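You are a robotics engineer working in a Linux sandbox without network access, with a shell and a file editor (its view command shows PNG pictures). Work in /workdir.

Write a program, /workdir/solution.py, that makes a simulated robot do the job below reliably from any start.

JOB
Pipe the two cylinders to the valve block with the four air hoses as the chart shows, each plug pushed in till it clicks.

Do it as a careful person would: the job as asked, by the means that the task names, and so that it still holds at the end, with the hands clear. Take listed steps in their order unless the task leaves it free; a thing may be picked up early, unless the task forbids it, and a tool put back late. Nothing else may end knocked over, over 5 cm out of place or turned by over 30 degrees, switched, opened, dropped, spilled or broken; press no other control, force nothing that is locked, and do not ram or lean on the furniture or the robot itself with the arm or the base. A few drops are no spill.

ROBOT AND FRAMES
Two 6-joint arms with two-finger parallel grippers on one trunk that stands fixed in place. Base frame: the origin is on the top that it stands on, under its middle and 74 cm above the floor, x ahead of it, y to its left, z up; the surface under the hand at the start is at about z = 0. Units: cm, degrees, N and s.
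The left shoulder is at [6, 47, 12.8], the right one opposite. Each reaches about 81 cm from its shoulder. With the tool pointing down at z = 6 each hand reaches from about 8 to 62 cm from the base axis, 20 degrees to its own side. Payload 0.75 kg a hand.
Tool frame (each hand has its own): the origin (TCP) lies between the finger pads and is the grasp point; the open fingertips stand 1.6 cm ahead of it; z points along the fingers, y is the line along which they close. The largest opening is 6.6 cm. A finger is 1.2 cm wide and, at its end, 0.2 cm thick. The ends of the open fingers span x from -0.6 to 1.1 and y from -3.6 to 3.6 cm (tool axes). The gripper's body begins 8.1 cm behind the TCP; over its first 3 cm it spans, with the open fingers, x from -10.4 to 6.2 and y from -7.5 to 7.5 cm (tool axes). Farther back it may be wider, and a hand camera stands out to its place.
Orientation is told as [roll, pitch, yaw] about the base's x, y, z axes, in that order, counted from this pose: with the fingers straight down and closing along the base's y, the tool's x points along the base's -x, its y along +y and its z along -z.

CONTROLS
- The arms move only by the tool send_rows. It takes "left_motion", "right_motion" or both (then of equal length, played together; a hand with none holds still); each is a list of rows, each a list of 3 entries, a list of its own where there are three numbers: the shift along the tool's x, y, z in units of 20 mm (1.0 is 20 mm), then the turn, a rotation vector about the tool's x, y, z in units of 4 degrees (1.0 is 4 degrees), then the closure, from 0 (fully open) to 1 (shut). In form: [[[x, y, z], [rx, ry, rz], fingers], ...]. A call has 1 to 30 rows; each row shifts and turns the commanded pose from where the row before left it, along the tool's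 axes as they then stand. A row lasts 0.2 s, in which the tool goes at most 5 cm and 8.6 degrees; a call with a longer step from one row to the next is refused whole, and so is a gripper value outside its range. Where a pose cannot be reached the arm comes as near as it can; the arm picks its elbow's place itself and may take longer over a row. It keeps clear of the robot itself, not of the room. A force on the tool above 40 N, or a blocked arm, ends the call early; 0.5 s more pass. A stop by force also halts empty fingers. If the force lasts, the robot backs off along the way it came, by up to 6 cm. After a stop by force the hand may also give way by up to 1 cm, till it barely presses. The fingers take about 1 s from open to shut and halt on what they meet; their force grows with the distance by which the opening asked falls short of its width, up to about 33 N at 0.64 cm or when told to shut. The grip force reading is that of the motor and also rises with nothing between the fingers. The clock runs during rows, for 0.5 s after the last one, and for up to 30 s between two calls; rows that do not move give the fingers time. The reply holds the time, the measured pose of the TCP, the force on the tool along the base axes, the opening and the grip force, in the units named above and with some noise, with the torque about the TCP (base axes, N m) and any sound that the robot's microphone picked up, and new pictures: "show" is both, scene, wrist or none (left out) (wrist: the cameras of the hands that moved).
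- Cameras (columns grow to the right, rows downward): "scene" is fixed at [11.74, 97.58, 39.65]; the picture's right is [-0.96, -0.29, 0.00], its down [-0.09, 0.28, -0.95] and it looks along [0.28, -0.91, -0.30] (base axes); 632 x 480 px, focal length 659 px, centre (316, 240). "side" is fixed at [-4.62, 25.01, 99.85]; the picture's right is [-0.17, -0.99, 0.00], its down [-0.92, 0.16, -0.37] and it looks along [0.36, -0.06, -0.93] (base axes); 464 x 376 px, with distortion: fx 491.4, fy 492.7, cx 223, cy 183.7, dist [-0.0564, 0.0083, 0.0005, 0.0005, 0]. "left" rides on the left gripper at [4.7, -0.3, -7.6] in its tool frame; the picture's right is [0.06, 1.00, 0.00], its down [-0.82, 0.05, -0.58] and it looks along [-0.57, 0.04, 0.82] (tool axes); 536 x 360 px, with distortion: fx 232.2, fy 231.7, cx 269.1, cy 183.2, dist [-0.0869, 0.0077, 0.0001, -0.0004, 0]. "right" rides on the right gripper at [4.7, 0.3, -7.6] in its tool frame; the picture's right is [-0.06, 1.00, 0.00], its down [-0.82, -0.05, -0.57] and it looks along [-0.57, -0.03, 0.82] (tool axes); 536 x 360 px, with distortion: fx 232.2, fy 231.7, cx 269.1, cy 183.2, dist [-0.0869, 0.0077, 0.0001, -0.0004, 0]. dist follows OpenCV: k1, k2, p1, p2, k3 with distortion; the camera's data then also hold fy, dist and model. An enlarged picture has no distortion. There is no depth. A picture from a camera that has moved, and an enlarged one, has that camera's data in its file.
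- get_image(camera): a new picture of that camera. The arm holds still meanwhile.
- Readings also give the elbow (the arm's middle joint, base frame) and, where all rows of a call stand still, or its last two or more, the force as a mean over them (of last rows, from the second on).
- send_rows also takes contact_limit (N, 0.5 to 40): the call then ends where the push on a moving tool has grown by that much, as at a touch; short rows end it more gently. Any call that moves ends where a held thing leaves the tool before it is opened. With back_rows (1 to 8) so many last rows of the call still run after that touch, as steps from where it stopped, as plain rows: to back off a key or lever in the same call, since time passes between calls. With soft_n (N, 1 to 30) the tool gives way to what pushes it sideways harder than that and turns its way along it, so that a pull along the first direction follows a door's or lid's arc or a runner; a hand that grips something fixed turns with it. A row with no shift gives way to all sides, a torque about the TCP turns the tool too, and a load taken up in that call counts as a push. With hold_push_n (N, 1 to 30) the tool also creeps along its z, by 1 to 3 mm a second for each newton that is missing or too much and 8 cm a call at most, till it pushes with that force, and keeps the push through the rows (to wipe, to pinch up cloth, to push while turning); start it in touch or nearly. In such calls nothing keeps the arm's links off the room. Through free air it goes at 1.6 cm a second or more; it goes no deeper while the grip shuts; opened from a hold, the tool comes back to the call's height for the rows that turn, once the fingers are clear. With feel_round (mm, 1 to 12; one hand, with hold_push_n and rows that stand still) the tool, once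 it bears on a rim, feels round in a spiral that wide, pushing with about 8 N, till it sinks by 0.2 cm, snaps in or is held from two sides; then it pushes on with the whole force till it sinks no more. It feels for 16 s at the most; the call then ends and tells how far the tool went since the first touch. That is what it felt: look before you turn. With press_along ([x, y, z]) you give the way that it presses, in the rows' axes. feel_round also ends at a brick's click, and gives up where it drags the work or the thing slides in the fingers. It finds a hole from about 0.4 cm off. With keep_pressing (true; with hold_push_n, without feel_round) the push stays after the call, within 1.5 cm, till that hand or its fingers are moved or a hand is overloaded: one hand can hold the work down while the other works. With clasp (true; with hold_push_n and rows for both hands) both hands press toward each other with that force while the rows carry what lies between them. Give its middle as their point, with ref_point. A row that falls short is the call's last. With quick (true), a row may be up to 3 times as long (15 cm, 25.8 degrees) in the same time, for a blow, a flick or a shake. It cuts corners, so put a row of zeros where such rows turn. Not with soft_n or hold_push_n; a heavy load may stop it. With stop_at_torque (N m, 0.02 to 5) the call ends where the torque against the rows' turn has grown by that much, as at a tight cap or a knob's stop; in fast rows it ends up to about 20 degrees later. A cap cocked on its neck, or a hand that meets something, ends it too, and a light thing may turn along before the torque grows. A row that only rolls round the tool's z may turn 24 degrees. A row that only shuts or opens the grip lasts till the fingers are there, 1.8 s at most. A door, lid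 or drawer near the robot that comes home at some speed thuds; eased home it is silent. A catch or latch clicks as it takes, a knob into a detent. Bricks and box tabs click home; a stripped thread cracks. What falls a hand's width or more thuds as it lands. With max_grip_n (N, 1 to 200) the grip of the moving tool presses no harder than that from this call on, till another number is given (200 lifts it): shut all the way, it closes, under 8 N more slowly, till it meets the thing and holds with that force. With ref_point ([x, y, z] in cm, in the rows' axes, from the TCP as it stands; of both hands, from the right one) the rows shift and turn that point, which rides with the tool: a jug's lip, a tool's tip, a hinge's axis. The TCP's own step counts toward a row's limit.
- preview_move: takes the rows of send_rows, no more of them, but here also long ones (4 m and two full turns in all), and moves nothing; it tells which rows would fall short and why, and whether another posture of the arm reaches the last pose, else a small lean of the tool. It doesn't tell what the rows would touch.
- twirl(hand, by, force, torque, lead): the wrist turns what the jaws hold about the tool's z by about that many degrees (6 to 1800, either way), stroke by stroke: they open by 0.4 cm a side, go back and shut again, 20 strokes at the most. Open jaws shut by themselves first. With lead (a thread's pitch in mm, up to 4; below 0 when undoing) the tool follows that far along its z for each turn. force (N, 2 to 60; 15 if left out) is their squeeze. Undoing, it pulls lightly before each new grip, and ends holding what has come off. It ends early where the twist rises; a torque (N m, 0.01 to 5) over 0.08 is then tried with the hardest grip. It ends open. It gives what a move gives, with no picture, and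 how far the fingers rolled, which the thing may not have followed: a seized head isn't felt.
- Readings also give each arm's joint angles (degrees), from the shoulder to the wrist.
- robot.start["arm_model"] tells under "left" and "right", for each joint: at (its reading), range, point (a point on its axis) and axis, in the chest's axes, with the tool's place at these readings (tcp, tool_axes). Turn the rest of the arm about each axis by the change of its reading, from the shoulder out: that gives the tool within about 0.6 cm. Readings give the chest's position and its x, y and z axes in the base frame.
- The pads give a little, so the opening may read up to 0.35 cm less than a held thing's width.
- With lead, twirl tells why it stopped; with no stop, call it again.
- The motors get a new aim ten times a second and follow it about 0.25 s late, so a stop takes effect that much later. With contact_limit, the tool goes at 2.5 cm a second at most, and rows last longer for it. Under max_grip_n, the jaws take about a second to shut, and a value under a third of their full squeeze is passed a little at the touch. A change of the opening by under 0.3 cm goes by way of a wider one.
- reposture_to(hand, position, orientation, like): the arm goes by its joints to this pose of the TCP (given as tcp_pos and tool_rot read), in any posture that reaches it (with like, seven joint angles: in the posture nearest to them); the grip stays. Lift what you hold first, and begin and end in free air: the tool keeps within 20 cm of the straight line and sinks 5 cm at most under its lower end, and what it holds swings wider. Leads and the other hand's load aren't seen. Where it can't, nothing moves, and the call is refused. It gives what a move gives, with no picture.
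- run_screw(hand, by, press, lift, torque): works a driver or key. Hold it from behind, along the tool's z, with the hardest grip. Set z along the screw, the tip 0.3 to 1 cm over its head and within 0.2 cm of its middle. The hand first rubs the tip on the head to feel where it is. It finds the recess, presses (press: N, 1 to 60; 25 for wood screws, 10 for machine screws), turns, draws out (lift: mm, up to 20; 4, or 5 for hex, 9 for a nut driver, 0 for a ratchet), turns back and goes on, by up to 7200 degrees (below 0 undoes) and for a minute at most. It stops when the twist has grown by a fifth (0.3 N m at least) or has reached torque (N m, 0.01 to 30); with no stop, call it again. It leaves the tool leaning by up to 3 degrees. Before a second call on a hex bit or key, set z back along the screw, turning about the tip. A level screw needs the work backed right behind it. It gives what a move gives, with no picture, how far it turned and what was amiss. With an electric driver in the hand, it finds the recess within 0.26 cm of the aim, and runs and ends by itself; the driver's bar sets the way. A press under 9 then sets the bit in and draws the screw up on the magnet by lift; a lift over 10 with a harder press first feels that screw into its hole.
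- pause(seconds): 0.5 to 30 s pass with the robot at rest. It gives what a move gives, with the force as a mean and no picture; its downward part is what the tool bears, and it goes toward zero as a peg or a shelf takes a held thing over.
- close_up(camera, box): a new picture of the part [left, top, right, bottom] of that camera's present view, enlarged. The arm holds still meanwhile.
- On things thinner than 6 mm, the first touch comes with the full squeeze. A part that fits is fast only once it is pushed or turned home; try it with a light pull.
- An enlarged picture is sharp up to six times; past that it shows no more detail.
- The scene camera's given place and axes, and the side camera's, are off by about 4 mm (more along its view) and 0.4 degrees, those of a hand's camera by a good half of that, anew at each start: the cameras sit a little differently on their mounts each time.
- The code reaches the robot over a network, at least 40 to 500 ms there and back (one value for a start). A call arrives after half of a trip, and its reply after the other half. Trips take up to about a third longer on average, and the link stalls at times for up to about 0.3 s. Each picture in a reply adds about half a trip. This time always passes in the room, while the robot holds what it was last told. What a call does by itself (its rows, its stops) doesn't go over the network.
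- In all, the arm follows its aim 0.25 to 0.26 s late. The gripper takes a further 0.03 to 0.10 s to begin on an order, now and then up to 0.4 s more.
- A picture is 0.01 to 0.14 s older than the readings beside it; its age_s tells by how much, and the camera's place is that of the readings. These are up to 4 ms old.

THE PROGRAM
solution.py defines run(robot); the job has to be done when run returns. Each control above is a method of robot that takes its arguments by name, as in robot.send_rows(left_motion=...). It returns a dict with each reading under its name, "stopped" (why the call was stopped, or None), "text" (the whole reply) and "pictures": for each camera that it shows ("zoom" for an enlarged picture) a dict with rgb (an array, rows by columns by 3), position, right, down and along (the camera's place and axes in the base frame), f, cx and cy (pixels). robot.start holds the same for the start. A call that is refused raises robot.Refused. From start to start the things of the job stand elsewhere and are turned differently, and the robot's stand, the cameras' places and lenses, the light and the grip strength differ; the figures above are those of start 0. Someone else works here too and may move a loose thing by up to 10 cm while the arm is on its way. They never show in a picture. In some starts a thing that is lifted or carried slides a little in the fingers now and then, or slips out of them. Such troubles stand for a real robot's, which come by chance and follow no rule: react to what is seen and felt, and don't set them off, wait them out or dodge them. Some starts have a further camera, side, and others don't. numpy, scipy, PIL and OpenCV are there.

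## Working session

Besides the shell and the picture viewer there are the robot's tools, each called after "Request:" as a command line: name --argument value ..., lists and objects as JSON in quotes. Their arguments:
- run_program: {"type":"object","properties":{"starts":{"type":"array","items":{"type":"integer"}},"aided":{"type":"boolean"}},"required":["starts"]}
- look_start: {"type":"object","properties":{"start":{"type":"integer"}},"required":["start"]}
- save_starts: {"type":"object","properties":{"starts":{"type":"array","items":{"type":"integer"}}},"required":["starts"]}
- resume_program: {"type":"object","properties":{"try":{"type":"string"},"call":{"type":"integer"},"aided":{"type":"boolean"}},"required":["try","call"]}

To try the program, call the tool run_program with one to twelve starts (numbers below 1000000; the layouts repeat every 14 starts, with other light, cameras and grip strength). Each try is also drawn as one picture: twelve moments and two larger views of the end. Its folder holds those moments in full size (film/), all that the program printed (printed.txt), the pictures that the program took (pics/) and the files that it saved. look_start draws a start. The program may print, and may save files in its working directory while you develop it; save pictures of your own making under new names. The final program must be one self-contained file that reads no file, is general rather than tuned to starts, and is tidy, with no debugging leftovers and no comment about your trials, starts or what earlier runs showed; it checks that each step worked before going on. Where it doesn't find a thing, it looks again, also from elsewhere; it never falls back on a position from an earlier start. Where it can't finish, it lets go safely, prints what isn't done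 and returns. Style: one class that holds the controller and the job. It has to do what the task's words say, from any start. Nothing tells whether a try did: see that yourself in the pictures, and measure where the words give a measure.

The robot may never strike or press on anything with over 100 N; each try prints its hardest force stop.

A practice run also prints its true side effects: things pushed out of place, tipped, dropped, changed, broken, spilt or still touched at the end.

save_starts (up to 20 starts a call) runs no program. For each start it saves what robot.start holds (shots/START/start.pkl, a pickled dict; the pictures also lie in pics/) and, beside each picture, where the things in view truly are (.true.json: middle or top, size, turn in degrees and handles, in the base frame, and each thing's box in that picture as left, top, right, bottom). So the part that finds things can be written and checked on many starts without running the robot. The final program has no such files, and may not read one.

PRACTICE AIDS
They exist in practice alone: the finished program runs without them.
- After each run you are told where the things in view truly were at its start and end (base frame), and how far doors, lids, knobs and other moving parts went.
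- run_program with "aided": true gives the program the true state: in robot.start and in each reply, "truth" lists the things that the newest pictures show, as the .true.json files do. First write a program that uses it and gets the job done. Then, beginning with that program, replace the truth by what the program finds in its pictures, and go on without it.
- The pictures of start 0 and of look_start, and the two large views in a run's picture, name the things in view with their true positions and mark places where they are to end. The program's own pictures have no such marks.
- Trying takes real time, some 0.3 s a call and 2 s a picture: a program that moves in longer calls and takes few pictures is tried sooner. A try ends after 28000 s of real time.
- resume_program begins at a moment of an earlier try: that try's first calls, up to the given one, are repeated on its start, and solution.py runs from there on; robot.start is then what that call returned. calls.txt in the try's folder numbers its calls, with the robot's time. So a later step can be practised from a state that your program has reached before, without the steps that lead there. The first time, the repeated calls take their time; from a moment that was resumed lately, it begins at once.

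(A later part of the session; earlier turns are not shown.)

```bash
cd /workdir/dev; cat multi.py; ls ../runs/055_start113/film ../runs/055_start124/film ../runs/055_start48/film | tr '\n' ' '; sed -n 225,250p ../runs/055_start113/trace.txt | cut -c1-170; grep -B1 "check LIFT DOWN" ../runs/055_start113/trace.txt | cut -c1-100; grep -h "RESULT LIFT UP\|entry LIFT UP" ../runs/055*/trace.txt | cut -c1-60 | awk '{printf "%s %s %s; ", $2,$5,$6} /RESULT/{print ""}'
```

```text
import sys
from off2 import *
ims=[];cache={}
for a in sys.argv[2:]:
    run,cs=a.split(':');L=cache.setdefault(run,None) or logof(run);cache[run]=L
    for c in cs.split(','):
        o=L[int(c)-1];im=list(o['pictures'].values())[0]['rgb'].copy()
        im=np.clip((im/255.)**.7*255,0,255).astype(np.uint8)
        cv2.putText(im,f"{run[4:]} {c} {o['tag']}",(3,15),0,.5,(255,0,255),2);ims.append(im)
mont(ims,int(sys.argv[1]),'/workdir/v/a.png')
../runs/055_start113/film: 00_0s.png 01_26s.png 02_67s.png 03_92s.png 04_115s.png 05_169s.png 06_216s.png 07_297s.png 08_375s.png 09_477s.png 10_661s.png 11_709s.png  ../runs/055_start124/film: 00_0s.png 01_27s.png 02_52s.png 03_76s.png 04_101s.png 05_131s.png 06_178s.png 07_221s.png 08_277s.png 09_351s.png 10_434s.png 11_508s.png  ../runs/055_start48/film: 00_0s.png 01_39s.png 02_83s.png 03_126s.png 04_176s.png 05_250s.png 06_386s.png 07_533s.png 08_691s.png 09_809s.png 10_949s.png 11_1063s.png 140 creep<set_down 227.8 [25.78 23.88  3.31] F [-2.8, 1.3, 0.6] w 2.05   
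141 set_down<take 228.9 [25.71 23.88  2.6 ] F [-3.2, 2.1, 1.6] w 2.05   
142 set_down<take 230.0 [25.68 23.83  1.96] F [-5.5, 2.5, 2.2] w 2.01   
143 set_down<take 231.2 [25.76 23.84  1.94] F [0.9, -0.4, -1.4] w 2.01   
    > down [ 0.02 -0.05 -0.2 ]
144 take<connect 232.5 [25.87 23.82  1.96] F [3.4, 0.1, 0.6] w 1.15   
145 take<connect 234.0 [25.83 23.92  8.71] F [1.0, -0.1, -2.6] w 1.15   
146 PIC check_hold<take ('yellow', array([26.3, 24.6,  7.7]), 79)  
    > held [-0.09  0.05  0.14] 43.9 1.5 [0.65 0.55 0.16 0.95] 
    > entry LIFT UP (2.532207506978866, -120)
    > entry LIFT UP (2.532207506978866, -120)
147 insert<connect 240.1 [  0.62 -13.64  16.68] F [1.1, 0.2, 1.9] w 1.15   
148 PIC check_hold<insert ('yellow', array([  0.1, -14.3,  15.6]), 2)  
    > held [-0.02  0.04  0.  ] 41.5 1.1 [0.53 0.46 0.01 0.95] 
    > entry LIFT UP (0.40226834896665675, -120)
149 insert<connect 242.7 [ -0.51 -15.95   9.54] F [0.7, -0.6, 1.2] w 1.15   
150 PIC sight_port<insert ('yellow', array([ -1. , -16.7,   8.5]), 2)  
    > held [-0.03  0.04  0.02] 42.0 0.9 [0.6  0.41 0.03 0.93] 
    > port [ 0.04  0.01 -0.13] 1.0 tip [-0.13 -0.14  1.84] tilt [  0.14   0.4  -57.  ]
151 creep<insert 244.8 [ -0.42 -15.98   8.37] F [-1.9, 3.4, 0.3] w 1.15   
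152 PIC sight_port<insert ('yellow', array([ -0.9, -16.7,   7.3]), 3)  
    > held [-0.11  0.05  0.26] 43.1 0.7 [0.59 0.39 0.28 0.97] 
    > port [ 0.02 -0.02 -0.13] 1.0 tip [-0.13 -0.21  0.53] tilt [ -0.1    2.67 -56.94]
153 creep<insert 246.8 [ -0.24 -15.96   8.2 ] F [-0.4, -1.0, 0.6] w 1.15   
154 creep<insert 247.9 [ -0.32 -15.73   7.95] F [2.5, -3.9, -0.7] w 1.15   
155 creep<insert 249.1 [ -0.23 -15.75   8.09] F [-0.2, -0.5, -2.8] w 1.15   
176 PIC check_port<connect_all ('yellow', array([0. , 1.7, 5.9]), 2)  
    > check LIFT DOWN [0.96 1.   1.   1.   1.   1.   1.  ] 46
--
423 PIC check_port<check_all ('black', array([ 0. , -5.5,  5.9]), 3)  
    > check LIFT DOWN [0.45 0.73 0.7  0.68 0.67 0.78 0.8 ] 44
--
425 PIC check_port<check_all ('yellow', array([0. , 1.7, 5.9]), 2)  
    > check LIFT DOWN [0.94 1.   1.   1.   1.   1.   1.  ] 44
entry (6.459231506626635, -110); entry (2.532207506978866, -120); entry (2.532207506978866, -120); entry (0.40226834896665675, -120); RESULT True [; 
entry (6.553893777920953, -115); entry (5.166889509935005, -110); entry (5.166889509935005, -110); entry (3.580144410985138, -110); RESULT True [; 
entry (6.547795873596206, -110); entry (3.444211196879505, -115); entry (3.444211196879505, -115); entry (1.689435999807697, -115); RESULT True [; 
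entry (6.465432505884202, -110); entry (5.839849528864466, -110); entry (5.839849528864466, -110); entry (4.049581970633321, -110); RESULT True [; 
entry (6.554071409699582, -115); entry (5.636165351813854, -110); entry (5.636165351813854, -110); entry (3.906532996889016, -110); RESULT True [; 
entry (6.561685214815832, -110); entry (5.336804474352512, -110); entry (5.336804474352512, -110); entry (4.001453320358443, -110); RESULT True [-0.15; 
entry (6.476655772424887, -110); entry (4.826461540228577, -110); entry (4.826461540228577, -110); entry (3.29617783330254, -110); RESULT True [-0.01; 
entry (6.553561044091793, -115); entry (4.402330387098674, -115); entry (4.402330387098674, -115); entry (2.578397530348062, -115); RESULT True [; 
entry (6.492556813624197, -110); entry (6.492556813624197, -110); entry (4.723495649967599, -110); entry (4.723495649967599, -110); entry (3.060164247326367, -110); RESULT True [; 
entry (6.553967942239479, -115); entry (5.199394970049997, -110); entry (5.199394970049997, -110); entry (3.591497910624561, -110); RESULT True [-0.06; 
entry (6.562815237348666, -110); entry (5.319828131675003, -110); entry (5.319828131675003, -110); entry None ; entry (6.562815237348666, -110); entry (4.905430820355944, -110); entry (4.905430820355944, -110); entry (3.2764667274594603, -110); RESULT True [-0.13; 
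entry (6.460901077724456, -110); entry (5.734429058112658, -110); entry (5.734429058112658, -110); entry (3.8216550946720664, -110); RESULT True [-0.04; 
```

```bash
cd /workdir/dev; wc -l p1_geo.py p2_see.py p3_arm.py p4_job.py; ls; cat p4_job.py
```

```text
  168 p1_geo.py
  343 p2_see.py
  368 p3_arm.py
  957 p4_job.py
 1836 total
__pycache__
a.py
aid2.py
aided.py
arm.py
ba0.py
ba1.py
ba2.py
blk2.py
blk3.py
blk4.py
blk5.py
blk6.py
blk7.py
blk_collect.py
blk_test.py
build.py
built.py
cal.pkl
calrun.py
chartfin.py
cmderr.py
ctl.py
design.py
design_r.py
devlog.py
dry.py
drytest.py
ed.py
ev.py
exp1.py
exp_free.py
exp_peel.py
exp_push.py
exp_slip.py
exp_swing.py
fake.py
fin.py
fits.py
fric.py
hauls.py
head.txt
held_collect.py
held_test.py
hl.py
holds.py
lay.py
lib.py
model_ba.py
mont.py
multi.py
off.py
off2.py
ovl.py
p1_geo.py
p2_see.py
p3_arm.py
p4_job.py
plan.py
probe.py
ring0.py
servo0.py
servo1.py
show.py
stiff.py
strip.py
stub.py
t_catch.py
t_chart.py
t_find.py
t_find2.py
t_held.py
t_lying.py
t_lying2.py
t_model.py
t_ring2.py
t_room.py
t_stand.py
t_tip.py
t_trace.py
t_trace2.py
tag.py
tails.py
tl.py
vw.py
zh.py
from p3_arm import *


class Job(Arm):

    # The chart

    def on_chart(self, spots):
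        """Points of the board, given as (to the left, up the board)."""
        place, axes = self.board()
        return place + np.insert(spots, 0, 0, axis=-1) @ axes.T

    def chart_trials(self, view, spots, around, reach, counts):
        """Trial poses of the chart, and for each the pixels at which the spots of the board would show."""
        trials = around + lattice(*np.c_[np.negative(reach), reach], np.broadcast_to(counts, 3))
        local = np.insert(spots.reshape(-1, 2), 0, 0, axis=-1) @ spin(1, CHART_LEAN).T
        turns = Rotation.from_rotvec(trials * UP, degrees=True).as_matrix()
        points = (trials * (1 - UP))[:, None] + local @ turns.transpose(0, 2, 1)
        return trials, project(view, self.origin + points @ self.plate_axes.T)

    def sight_dots(self, view):
        """Finds the chart by its eight dots and returns the colour of each port, or None."""
        blur = view.focal[0] / 130
        inks = np.dstack([cv2.GaussianBlur(tint(view.rgb, colour)[1], (0, 0), blur) for colour in COLOURS])
        probes = np.array(list(CHART_DOTS.values()))[:, None] + [(0, 0), *product((0.9, -0.9), repeat=2)]
        best = self.chart
        for reach, counts in (((10.5, 15, 24), (29, 41, 25)), ((1, 1, 4), 11)):
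            trials, pixels = self.chart_trials(view, probes, best, reach, counts)
            seen = sample(inks, pixels).reshape(len(trials), 2, 4, 5, 4)
            dots = seen[..., 0, :] - seen[..., 1:, :].mean(-2)
            winner = dots.max(2).sum((1, 2)).argmax()
            best = trials[winner]
        picks = [linear_sum_assignment(-group) for group in dots[winner]]
        weakest = min(group[pick].min() for group, pick in zip(dots[winner], picks))
        self.note('chart', best, round(weakest, 2))
        if weakest < 0.35:
            return None
        self.chart = self.other.chart = best
        return dict(zip(CHART_DOTS, (COLOURS[k] for pick in picks for k in pick[1])))

    def read_chart(self):
        for pose in self.reachable(CHART_POSES):
            self.closure = 0.0
            self.travel(*self.rise(), pose)
            colours = self.sight_dots(self.look(self.on_chart(np.array([0.0, 17.0])), 1.4))
            if colours:
                return colours
        raise RuntimeError('the chart could not be read')

    def trace_chart(self, views):
        """Measures the chart's pose more closely, on the lower border of the bright board."""
        border = np.array([(y, 0.45, 0, 1) for y in range(-20, 21)]
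                          + [(side * CHART_HALF_WIDTH, up, -side, 0) for side in (-1, 1) for up in range(1, 11)])
        for reach, gap in (((2, 2, 4), 0.4), ((0.4, 0.4, 0.8), 0.15)):
            probes = np.array([border[:, :2] + border[:, 2:] * gap, border[:, :2] - border[:, 2:] * gap])
            scores = 0
            for view in views:
                trials, pixels = self.chart_trials(view, probes, self.chart, reach, 17)
                light = np.log(cv2.GaussianBlur(view.rgb.mean(-1), (0, 0), 0.8) + 10)
                shown = in_picture(view, pixels) & (sample(covered(view, self.fingers_in(view), 6), pixels) < 0.5)
                inner, outer = np.split(np.where(shown, sample(light, pixels), np.nan), 2, axis=1)
                scores = scores + np.nansum(np.clip(inner - outer, -0.4, 0.4), axis=1)
            self.chart = self.other.chart = trials[scores.argmax()]
        self.note('traced', self.chart, round(scores.max(), 1))

    def chart_floor(self):
        """The middle of the chart's lower edge, and level axes: backward, to the left and up."""
        place, axes = self.board()
        return place, axes @ spin(1, -CHART_LEAN)

    def caught_hoses(self):
        """Colour and side of each plug behind the line of the chart's lower edge: its hose may run under it."""
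        views = []
        self.closure = 0.0
        for pose in self.reachable(EDGE_POSES):
            self.travel(*self.rise(), pose)
            views.append(self.look())
        self.trace_chart(views)
        place, axes = self.chart_floor()
        caught = set()
        for view in views:
            for colour in set(COLOURS) - set(self.seated.values()):
                for score, centre, _ in self.loose_plugs(view, colour):
                    behind, aside, _ = (centre - place) @ axes
                    if score > 0.75 and -0.5 < behind < 12 and abs(aside) < CHART_HALF_WIDTH + 12:
                        self.note('edge', colour, round(score, 2), behind, aside)
                        caught.add((colour, np.sign(aside)))
        return sorted(caught)

    # Freeing a hose that is caught under the board

    def find_catch(self, view, colour, cell=0.08):
        """Where a hose goes in under the board, and holds on it as (cost, spot, way, opening), or None."""
        place, axes = self.chart_floor()
        back, aside = np.meshgrid(np.arange(-14, -0.05, cell), np.arange(-38, 38, cell))
        floor = place + np.dstack([back, aside, np.full_like(back, HOSE_RADIUS)]) @ axes.T
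        pixels = project(view, floor)
        shown = in_picture(view, pixels) & (sample(covered(view, self.fingers_in(view), 3), pixels) < 0.5)
        inks = {ink: ndimage.binary_opening(shown & (sample(tint(view.rgb, ink)[1], pixels) > least))
                for ink, least in zip(COLOURS, (0.95, 0.45, 0.45, 0.45))}
        mask = inks.pop(colour)
        self.dbg = sample(view.rgb, pixels), mask, inks
        touching = mask & (back > -0.45) & (abs(aside) < CHART_HALF_WIDTH - 0.2)
        if not touching.any():
            return None
        hose, others = floor[mask], floor[np.any(list(inks.values()), 0)]

        def around(points, spot, radius):
            return points[np.linalg.norm(points - spot, axis=1) < radius]

        one_sided, entry = max(((np.linalg.norm(around(hose, end, 2).mean(0) - end), end)
                                for end in floor[touching][[0, -1]]), key=lambda end: end[0])
        self.note('catch', round(one_sided, 2), (entry - place) @ axes)
        if one_sided < 0.6:
            return None
        holds = []
        for point in around(hose, entry, 15.5)[::30]:
            piece = around(hose, point, 1.3)
            spot = piece.mean(0)
            _, spreads, ways = np.linalg.svd(piece - spot, full_matrices=False)
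            reach, gap = np.linalg.norm(spot - entry), np.linalg.norm(others - spot, axis=1).min(initial=2)
            if len(piece) > 100 and spreads[0] > 3 * spreads[1] and reach > 5:
                way = ways[0] * np.sign(ways[0] @ (spot - entry))
                opening = max(2 * min(gap, (place - spot) @ axes[:, 0] - 1) - 1.4, 1)
                holds.append((-min(gap, 1.2) - 0.1 * reach, spot, way, opening))
        return entry, sorted(holds, key=lambda hold: hold[0])

    def look_for_catch(self, colour):
        """Looks along this arm's half of the board, and again from further out if the hose shows no end there."""
        self.closure = 0.0
        for aside in (8, 16):
            poses = list(self.reachable((self.chart[0] - back, self.sign * (aside + out), 21, self.sign * yaw, tilt)
                                        for back, out, yaw, tilt in CATCH_POSES))
            self.travel(*poses[:1])
            view = self.look()
            for _ in range(2):
                self.trace_chart([view])
            catch = self.find_catch(view, colour)
            if catch:
                return catch
        return None

    def towing(self, spot, height, heading):
        """A pose that holds the hose over a spot, with its loose end toward heading, or None."""
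        turns = [grip_axes(level(heading), np.cross(level(heading), UP), angle) for angle in range(GRIP_ANGLE, 121, 10)]
        poses = [(np.r_[spot[:2], height] - axes[:, 2] * GRIP_AHEAD, axes) for axes in turns]
        poses = [pose for pose in poses if self.posture(*pose) is not None]
        return max(poses, key=lambda pose: min(self.room(*pose, 1)[0], 1.5), default=None)

    def tow(self, *steps):
        self.travel(*filter(None, (self.towing(*step) for step in steps)), arches=(0,))

    def take_hose(self, entry, holds, outward):
        """Takes the hose and carries it round its entry till it lies back on itself. Returns where it was taken."""
        for _, spot, way, opening in holds:
            reach = np.linalg.norm(spot - entry)
            swing = (heading_of(spot - entry) - outward + 180) % 360 - 180
            steps = [(entry + level(outward + swing * share) * reach * 0.8, reach * 0.3, outward + swing * share)
                     for share in (0.75, 0.6, 0.4) if abs(swing) > 50]
            steps.append((entry + self.chart_floor()[1] @ [-4.5, self.sign * reach * 0.75, 0], TOW_HEIGHT, outward))
            grasp = self.plan_grasp(spot + UP * 0.3, way, opening)
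            if grasp is None or abs(grasp.skew) > 12 or not all(self.towing(*step) for step in steps[-2:]):
                continue
            self.note('hold', (spot - self.origin) @ self.plate_axes, way, grasp.cost, grasp.opening)
            self.closure = 1 - (grasp.opening + 0.3) / FULL_OPENING
            self.travel((grasp.place + UP * 7, grasp.axes))
            self.line(grasp.place + UP * 2.2, grasp.axes, step=1.0)
            self.set_down(UP * GRIP_AHEAD, spot + UP * 0.15)
            self.grip(0)
            self.relax()
            self.shift(UP * 1.5)
            if not 0.07 < self.opening() < 1:
                break
            self.tow(*steps)
            return spot
        raise RuntimeError('the hose could not be taken')

    def plan_pinch(self, ways):
        """Finds poses above this arm's side edge of the board, beside it and round it."""
        backward, _, upward = self.board()[1].T
        for depth, yaw in ways:
            axes = spin(2, self.sign * yaw) @ frame_of(-upward, backward * self.sign)
            around = self.on_chart(np.array([self.sign * (CHART_HALF_WIDTH - depth), 10.5]))
            beside = around - axes[:, 2] * (depth + 6)
            above = beside + [-4, 0, 9]
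            if all(self.posture(place, axes) is not None for place in (above, beside, around)):
                self.note('pinch', depth, yaw, self.posture(around, axes) - self.offsets)
                return SimpleNamespace(above=above, beside=beside, around=around, axes=axes)
        raise RuntimeError('the edge of the chart is out of reach')

    def holds_chart(self):
        """A hold that has once slid down the board counts as lost."""
        if self.opening() < 0.12 or self.pose()[0][2] < self.pinch_height - 0.8:
            self.pinch_height = np.inf
        return self.pinch_height < np.inf

    def hold_chart(self, pinch):
        self.closure, self.pinch_height = 0.0, np.inf
        self.travel((pinch.above, pinch.axes))
        for place in (pinch.beside, pinch.around):
            self.line(place, pinch.axes, step=1.5)
        self.grip(0)
        self.pinch_height = self.pose()[0][2]
        if not self.holds_chart():
            raise RuntimeError('the chart could not be held')

    def brace_chart(self):
        """Holds the chart down, so that the table takes a share of the pull, and leans outward on it."""
        self.lead(self.bend(self.joints(), np.zeros(3), 18) + [-3.5 * self.sign, 0, 0, 0, 0, 0])

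    def slide_chart(self, pinch, short):
        self.relax()
        goal = np.r_[pinch.around[:2] - [short, 0], self.pose()[0][2]], pinch.axes
        for pose in poses_between(self.pose(), goal, 2):
            if self.holds_chart():
                self.follow([self.inverse(*pose)])
        self.relax()

    def leave_chart(self, pinch, short):
        with suppress(*self.troubles):
            self.slide_chart(pinch, short)
        self.grip(FULL_OPENING)
        self.line(pinch.beside, pinch.axes, step=1.5)
        self.travel((pinch.above, pinch.axes))
        self.rest()

    def restore_chart(self, home, allowed):
        """Looks where the chart stands and, if it was dragged along, slides it home by its side edge."""
        self.read_chart()
        for _ in range(3):
            off = self.chart - home
            if np.hypot(*off[:2]) + 0.17 * abs(off[2]) < allowed:
                break
            pinch = self.plan_pinch([SQUARE_PINCH, *PINCHES])
            try:
                self.hold_chart(pinch)
                self.chart = home
                pinch = self.plan_pinch([SQUARE_PINCH, *PINCHES])
            except self.troubles as trouble:
                self.report(trouble)
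            self.leave_chart(pinch, 0)
            self.read_chart()

    def haul(self, heading, far):
        """Pulls the held hose until it gives, rocking it where it sticks, and rising over what lies beyond the
        edge of the work. Neither arm is led further than its base joint bears. Tells whether the hose came free."""
        way, start = level(heading), self.where(UP * GRIP_AHEAD)
        strained = slack = stuck = 0
        for _ in range(60):
            if not self.other.holds_chart():
                raise RuntimeError('the chart has slipped in the fingers')
            pull, gone = -self.force() @ way, (self.where(UP * GRIP_AHEAD) - start) @ way
            if abs(self.lag[0]) > 4.5 and max(pull, self.other.force()[2]) < 6:
                self.lag = self.other.lag = np.zeros(6)
                raise RuntimeError('the arms have given way')
            hardest = min(23, 17 + 4 * (MOST_LAG - abs(self.other.lag[0])))
            spare = min((hardest - pull) / 4, MOST_LAG - abs(self.lag[0]))
            strained, stuck = max(strained, pull), (stuck + 1) * (spare < 1)
            slack = (slack + 1) * (pull < 8 and abs(self.lag[0]) < 1.5)
            self.note('haul', round(gone, 1), round(pull, 1), round(spare, 1), self.lag[0].round(1), self.other.lag[0].round(1), self.opening(), self.other.opening(), self.other.plate_spot(self.other.pose()[0]), self.other.force(), self.other.lag)
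            step = way * (gone + np.clip(spare, -0.5, 2)) + np.cross(way, UP) * -self.sign * 2.5 * (stuck % 4 > 1)
            beyond = WORK_EDGE - 1 - self.plate_spot(start + step)[1]
< truncated lines 355-720 >
... (-100 if name.startswith('LID') else -25, 0.02) if near is None else (near, 0.06)
        for heading in range(-120, 46, 5):
            axes = self.entry_axes(heading)
            place = self.port(name) + UP * 1.2 - axes @ self.held.centre
            back = place - axes[:, 2] * 4
            postures = [self.posture(spot, axes) for spot in (place, back, back + UP * 9, place + UP * 10)]
            if any(q is None for q in postures):
                continue
            body, fingers = self.room(place, axes, 2.4)
            cost = (abs(heading - wanted) * weight + 2 * max(0, 2.5 - body) + 3 * max(0, 0.6 - fingers)
                    + max(0, 1.5 - self.room(back, axes, 2.4)[0]) + 0.1 * max(0, 35 - postures[0][4]))
            if body > 0.3 and fingers > 0 and (best is None or cost < best[0]):
                best = cost, heading
        self.note('entry', name, best)
        if best is None:
            raise RuntimeError('the plug sits too awkwardly in the fingers')
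        return best[1]

    def hover(self, top, heading, height):
        axes = self.entry_axes(heading)
        return top + UP * height - axes @ self.held.tip, axes

    def choose_grip(self, name):
        """A port with little room round it calls for a grip that keeps the hand steeper there."""
        self.expect_hold()
        self.grip_angle = min(FIRM_ANGLES)
        with suppress(RuntimeError):
            if self.room(*self.hover(self.port(name), self.plan_entry(name), -1), 2.4)[0] > 1:
                self.grip_angle = GRIP_ANGLE

    def sight_port(self, name, top, doubt):
        """Measures the held plug and the port under it in one picture and returns the port's middle."""
        view = self.look((self.where(self.held.centre - self.held.along) + top) / 2, 2.2)
        self.check_hold(self.wanted[name], view)
        fit = fit_port(view, top, doubt, self.held.hulls)
        self.note('port', fit.centre - self.port(name), round(fit.support, 2), 'tip', self.where(self.held.tip) - fit.centre, 'tilt', self.pose()[1] @ self.held.along * 57, view=view, fits=[self.held, fit])
        return fit.centre if fit.support > 0.3 else top

    def enter(self, top):
        """Lowers the pin into the port, feeling round for it if need be. Tells whether it is in."""
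        tip = self.held.tip
        for step in (0.45 - self.depth(top), 0.25, 0.25, 0.25):
            self.follow([self.joints() + self.dip(tip)[1] * step])
            self.note('sunk', self.where(tip) - top)
            if self.depth(top) > 0.3 or self.force()[2] > 5.5:
                break
        if self.depth(top) < 0.3:
            self.call('send_rows', left_motion=[[[0, 0, 0], [0, 0, 0], 1]] * 5, hold_push_n=7, feel_round=3,
                      press_along=(self.reading()[1].T @ -UP).tolist())
            self.lag = np.zeros(6)
            self.note('FELT', self.where(tip) - top)
        miss = self.where(tip) - top
        return miss[2] < -0.3 and np.hypot(*miss[:2]) < 0.6

    def bear(self, start, push):
        """Bears straight down on the held plug with a force, or pulls it up. Each joint is led by as much as
        the load bends it, and only the shoulder moves on from the posture start."""
        shoulder = np.eye(6)[1]
        self.lead((start - self.joints()) * (1 - shoulder) + np.sign(push) * JOINT_PLAY * shoulder
                  + self.bend(start, self.held.tip, push))

    def depth(self, top):
        return (top - self.where(self.held.tip))[2]

    def press(self, top, clicks):
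        """Presses the plug till it has clicked and is home."""
        start, since_click = self.joints(), 0
        for push in (8, 12, 15, 18, 20, 22, 24):
            clicked = self.clicks > clicks
            if self.depth(top) > (0.93 if clicked else 1.3) or since_click > 1:
                break
            self.bear(start, push)
            since_click += clicked and push > 8
            self.note('push', push, self.where(self.held.tip) - top, self.joints() - start, clicked)

    def pull_up(self, top):
        start = self.joints()
        for pull in (8, 14, 19, 24, 27, 30):
            if self.depth(top) > 0.3:
                self.bear(start, -pull)
        self.relax()
        if self.depth(top) > 0.3:
            raise RuntimeError('the plug does not come out')
        for _ in range(2):
            self.nudge(self.held.tip, UP * np.clip(self.depth(top) + 1.4, 0, 1.2))

    def release(self, name):
        self.seated[name] = self.wanted[name]
        self.tried.clear()
        self.grip(2.4)
        self.shift(-self.pose()[1][:, 2] * 4, step=1.5)
        self.shift(UP * 9)

    def insert(self, name, via):
        heading = self.plan_entry(name)
        top = self.port(name)
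        place, axes = self.hover(top, heading, 9)
        self.travel(*via, (place - level(heading) * 2, axes))
        self.check_hold(self.wanted[name])
        earlier, heading = heading, self.plan_entry(name, heading)
        if abs(heading - earlier) > 10:
            self.travel(self.hover(top, heading, 9))
        self.line(*self.hover(top, heading, 1.8), step=2.0)
        clicks = self.clicks
        for _ in range(3):
            top = self.sight_port(name, top, 0.6)
            if angle_between(self.pose()[1] @ self.held.along, -UP) > 3:
                if self.room(*self.hover(top, heading, -0.5), 2.4)[0] < 0:
                    raise RuntimeError('the plug has turned too far in the fingers')
                self.line(*self.hover(top, heading, 1.2), step=1.0)
            self.creep(self.held.tip, top, 0.7, within=0.2, tries=3)
            top = self.sight_port(name, top, 0.3)
            self.creep(self.held.tip, top, 0.35)
            self.note('aim', self.where(self.held.tip) - top)
            if self.enter(top):
                self.press(top, clicks)
            self.note('RESULT', name, self.clicks > clicks, self.where(self.held.tip) - top, self.lag)
            self.relax()
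            if self.clicks > clicks:
                break
            self.sight_port(name, top, 0.3)
            self.pull_up(top)
        else:
            raise RuntimeError(f'the plug did not click into {name}')
        self.release(name)

    # Checking and mending

    def check_port(self, name):
        """Tells whether the right plug stands in a port, and whether it is home. Looks from several sides if not."""
        shows = []
        spots = [(*(PORTS[name] - level(yaw)[:2] * 17.5), TRAVEL_HEIGHT, yaw, 5) for yaw in CHECK_HEADINGS]
        for pose in self.reachable(spots):
            if min(self.room(*pose, 1)) < 2:
                continue
            self.closure = 1 - 1 / FULL_OPENING
            self.travel(*self.rise(), pose)
            view = self.look(self.port(name) + UP, 5)
            seen = colour_over_port(view, self.wanted[name], self.port(name), (0.32, 0.38, 0.44, 0.5, 1.7, 2.0, 2.3))
            self.note('check', name, seen, round(angle_between(view.place - self.port(name), UP)), view=view)
            shows.append(seen[4:].min() > 0.6)
            if any(shows) and seen[:4].min() > 0.6:
                return True, True
        return sum(shows) >= min(max(len(shows), 1), 2), False

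    def take_standing(self, name):
        """Takes the plug that stands in a port, the way it was put there."""
        self.expect_hold()
        top = self.port(name)
        place, axes = self.hover(top, self.plan_entry(name), -0.7)
        back = place - axes[:, 2] * 4
        self.closure = 1 - 2.4 / FULL_OPENING
        self.travel(*self.rise(), (back + UP * 9, axes))
        self.line(back, axes, step=1.5)
        self.line(place, axes, step=1.0)
        self.creep(self.held.tip, top - UP * 0.7, 0, within=0.12, tries=4)
        self.grip(0)
        self.relax()
        self.check_hold(self.wanted[name])

    def reseat(self, name):
        self.seated.pop(name, None)
        try:
            self.take_standing(name)
            self.press(self.port(name), self.clicks)
        finally:
            self.relax()
            self.release(name)

    def replug(self, name):
        """Lays a hose's free end out afresh, by way of the end that is in a port."""
        self.seated.pop(name)
        try:
            self.take_standing(name)
            self.pull_up(self.port(name))
            self.check_hold(self.wanted[name])
        except RuntimeError:
            self.relax()
            self.release(name)
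            raise
        self.pops = 0
        self.insert(name, self.swing_tail(name, *self.rise()))

    # The job

    def anchor(self, name):
        """The port that already holds the other end of a port's hose, or None."""
        return next((other for other in self.seated if other != name and self.seated[other] == self.wanted[name]), None)

    def lay_down(self, name, x, way=1, angle=GRIP_ANGLE):
        """Lays a port's plug down where it is easy to take, pointing to the left."""
        anchor = self.anchor(name)
        y, heading = (min(PORTS[anchor][1] + 22, 33), 65) if anchor else (33, 90)
        yaw = heading - 180 * (way > 0)
        self.travel(*self.rise(), *self.waypoints(*((x, y, z, yaw, angle - 90) for z in (TRAVEL_HEIGHT, 2.2))))
        self.grip(2.4)
        self.shift(UP * 6)

    def let_go(self, name, x):
        """Lays down a plug that the hand may hold, and leaves the hand open in free air."""
        with suppress(*self.troubles):
            self.relax()
            if self.closure == 1 and self.opening() > 0.8:
                return self.lay_down(name, x)
        with suppress(*self.troubles):
            self.grip(2.4)
            self.shift(UP * 6)

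    def stray_hoses(self, names):
        """Those of the ports whose hose shows no plug to the left of where the loops will hang."""
        self.closure = 0.0
        for pose in self.reachable(SURVEY_POSES[:3]):
            if names:
                self.travel(*self.rise(), pose)
                view = self.look()
                names = [name for name in names if not any(
                    score > 0.8 and self.plate_spot(centre)[1] > LOOPS_EDGE
                    for score, centre, _ in self.loose_plugs(view, self.wanted[name]))]
        return names

    def gather(self, names):
        """Draws stray hoses over to the left before further loops are made over them."""
        for name in self.stray_hoses(names):
            self.note('STRAY', name)
            for x in (18, 15, 21):
                try:
                    plug = self.find_plug(self.wanted[name])
                    if plug and self.plate_spot(plug.centre)[1] < LOOPS_EDGE:
                        grasp = self.take(self.wanted[name], plug, True)
                        self.travel(*self.slide_out())
                        self.lay_down(name, x, grasp.way, grasp.angle)
                    break
                except self.troubles as trouble:
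                    self.report(trouble)
                    self.let_go(name, x)

    def connect(self, name, attempt):
        colour, anchor, x = self.wanted[name], self.anchor(name), (18, 15, 21)[attempt % 3]
        self.choose_grip(name)
        try:
            plug = self.find_plug(colour)
            if plug:
                grasp = self.take(colour, plug, attempt < CHOOSY_ATTEMPTS)
                if not grasp.firm:
                    self.lay_down(name, x, grasp.way, grasp.angle)
                elif anchor:
                    self.insert(name, self.lift_tail(name, anchor))
                else:
                    self.insert(name, self.swing_tail(name, *self.slide_out()))
            elif self.check_port(name)[0]:
                self.reseat(name)
            elif anchor and self.check_port(anchor)[0]:
                self.replug(anchor)
            elif anchor:
                del self.seated[anchor]
            else:
                raise RuntimeError(f'no {colour} plug was found within reach')
        except self.troubles as trouble:
            self.report(trouble)
            self.let_go(name, x)

    def connect_all(self, stuck):
        """Does one hose after the other, and goes back to any that was heard to come out again."""
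        colours = [self.wanted[name] for name in ORDER]
        names = sorted(ORDER, key=lambda name: colours.index(self.wanted[name]))
        attempts = Counter(dict.fromkeys(stuck, ATTEMPTS))
        while True:
            if self.pops:
                self.pops = 0
                self.seated = {name: colour for name, colour in self.seated.items() if self.check_port(name)[0]}
            left = [name for name in names if name not in self.seated and attempts[self.wanted[name]] < ATTEMPTS]
            if not left:
                return
            colour = self.wanted[left[0]]
            if not attempts[colour]:
                self.gather([name for name in names[::2] if name in left[1:] and not self.anchor(name)])
            self.connect(left[0], attempts[colour])
            attempts[colour] += 1

    def check_all(self):
        """Looks at each port, presses a raised plug home again, and returns the ports that are not right."""
        wrong = []
        for name in sorted(PORTS, key=lambda name: PORTS[name][1]):
            stands, home = self.check_port(name)
            if stands and not home:
                try:
                    self.reseat(name)
                except self.troubles as trouble:
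                    self.report(trouble)
                stands, home = self.check_port(name)
            self.seated.pop(name, None)
            if stands:
                self.seated[name] = self.wanted[name]
            if not home:
                wrong.append(name)
        return wrong

    def survey(self):
        self.other.line(np.array([25, -40, 25.0]), FINGERS_DOWN)
        self.find_plate((np.array([x, y, 30.0]), FINGERS_DOWN) for x, y in PLATE_SPOTS)
        self.other.adopt(np.r_[np.zeros(11), self.calibration[11:]])
        self.wanted = self.read_chart()

    def free_hoses(self):
        """Returns the colours of the hoses that stay caught."""
        return [colour for colour, side in self.caught_hoses()
                if not self.free_hose(colour, self if side == self.sign else self.other)]

    def run(self):
        wrong = None
        for _ in range(4):
            try:
                if not self.wanted:
                    self.survey()
                wrong = None
                self.connect_all(self.free_hoses())
                wrong = self.check_all()
                if not wrong:
                    break
            except self.troubles as trouble:
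                self.report(trouble)
                self.relax()
        for arm in (self.other, self):
            with suppress(*self.troubles):
                arm.rest()
        print('DONE', self.seated, self.pops)
        if wrong is None:
            wrong = [name for name in PORTS if name not in self.seated]
        if wrong:
            print('Not done: the plugs for', ', '.join(wrong))
```

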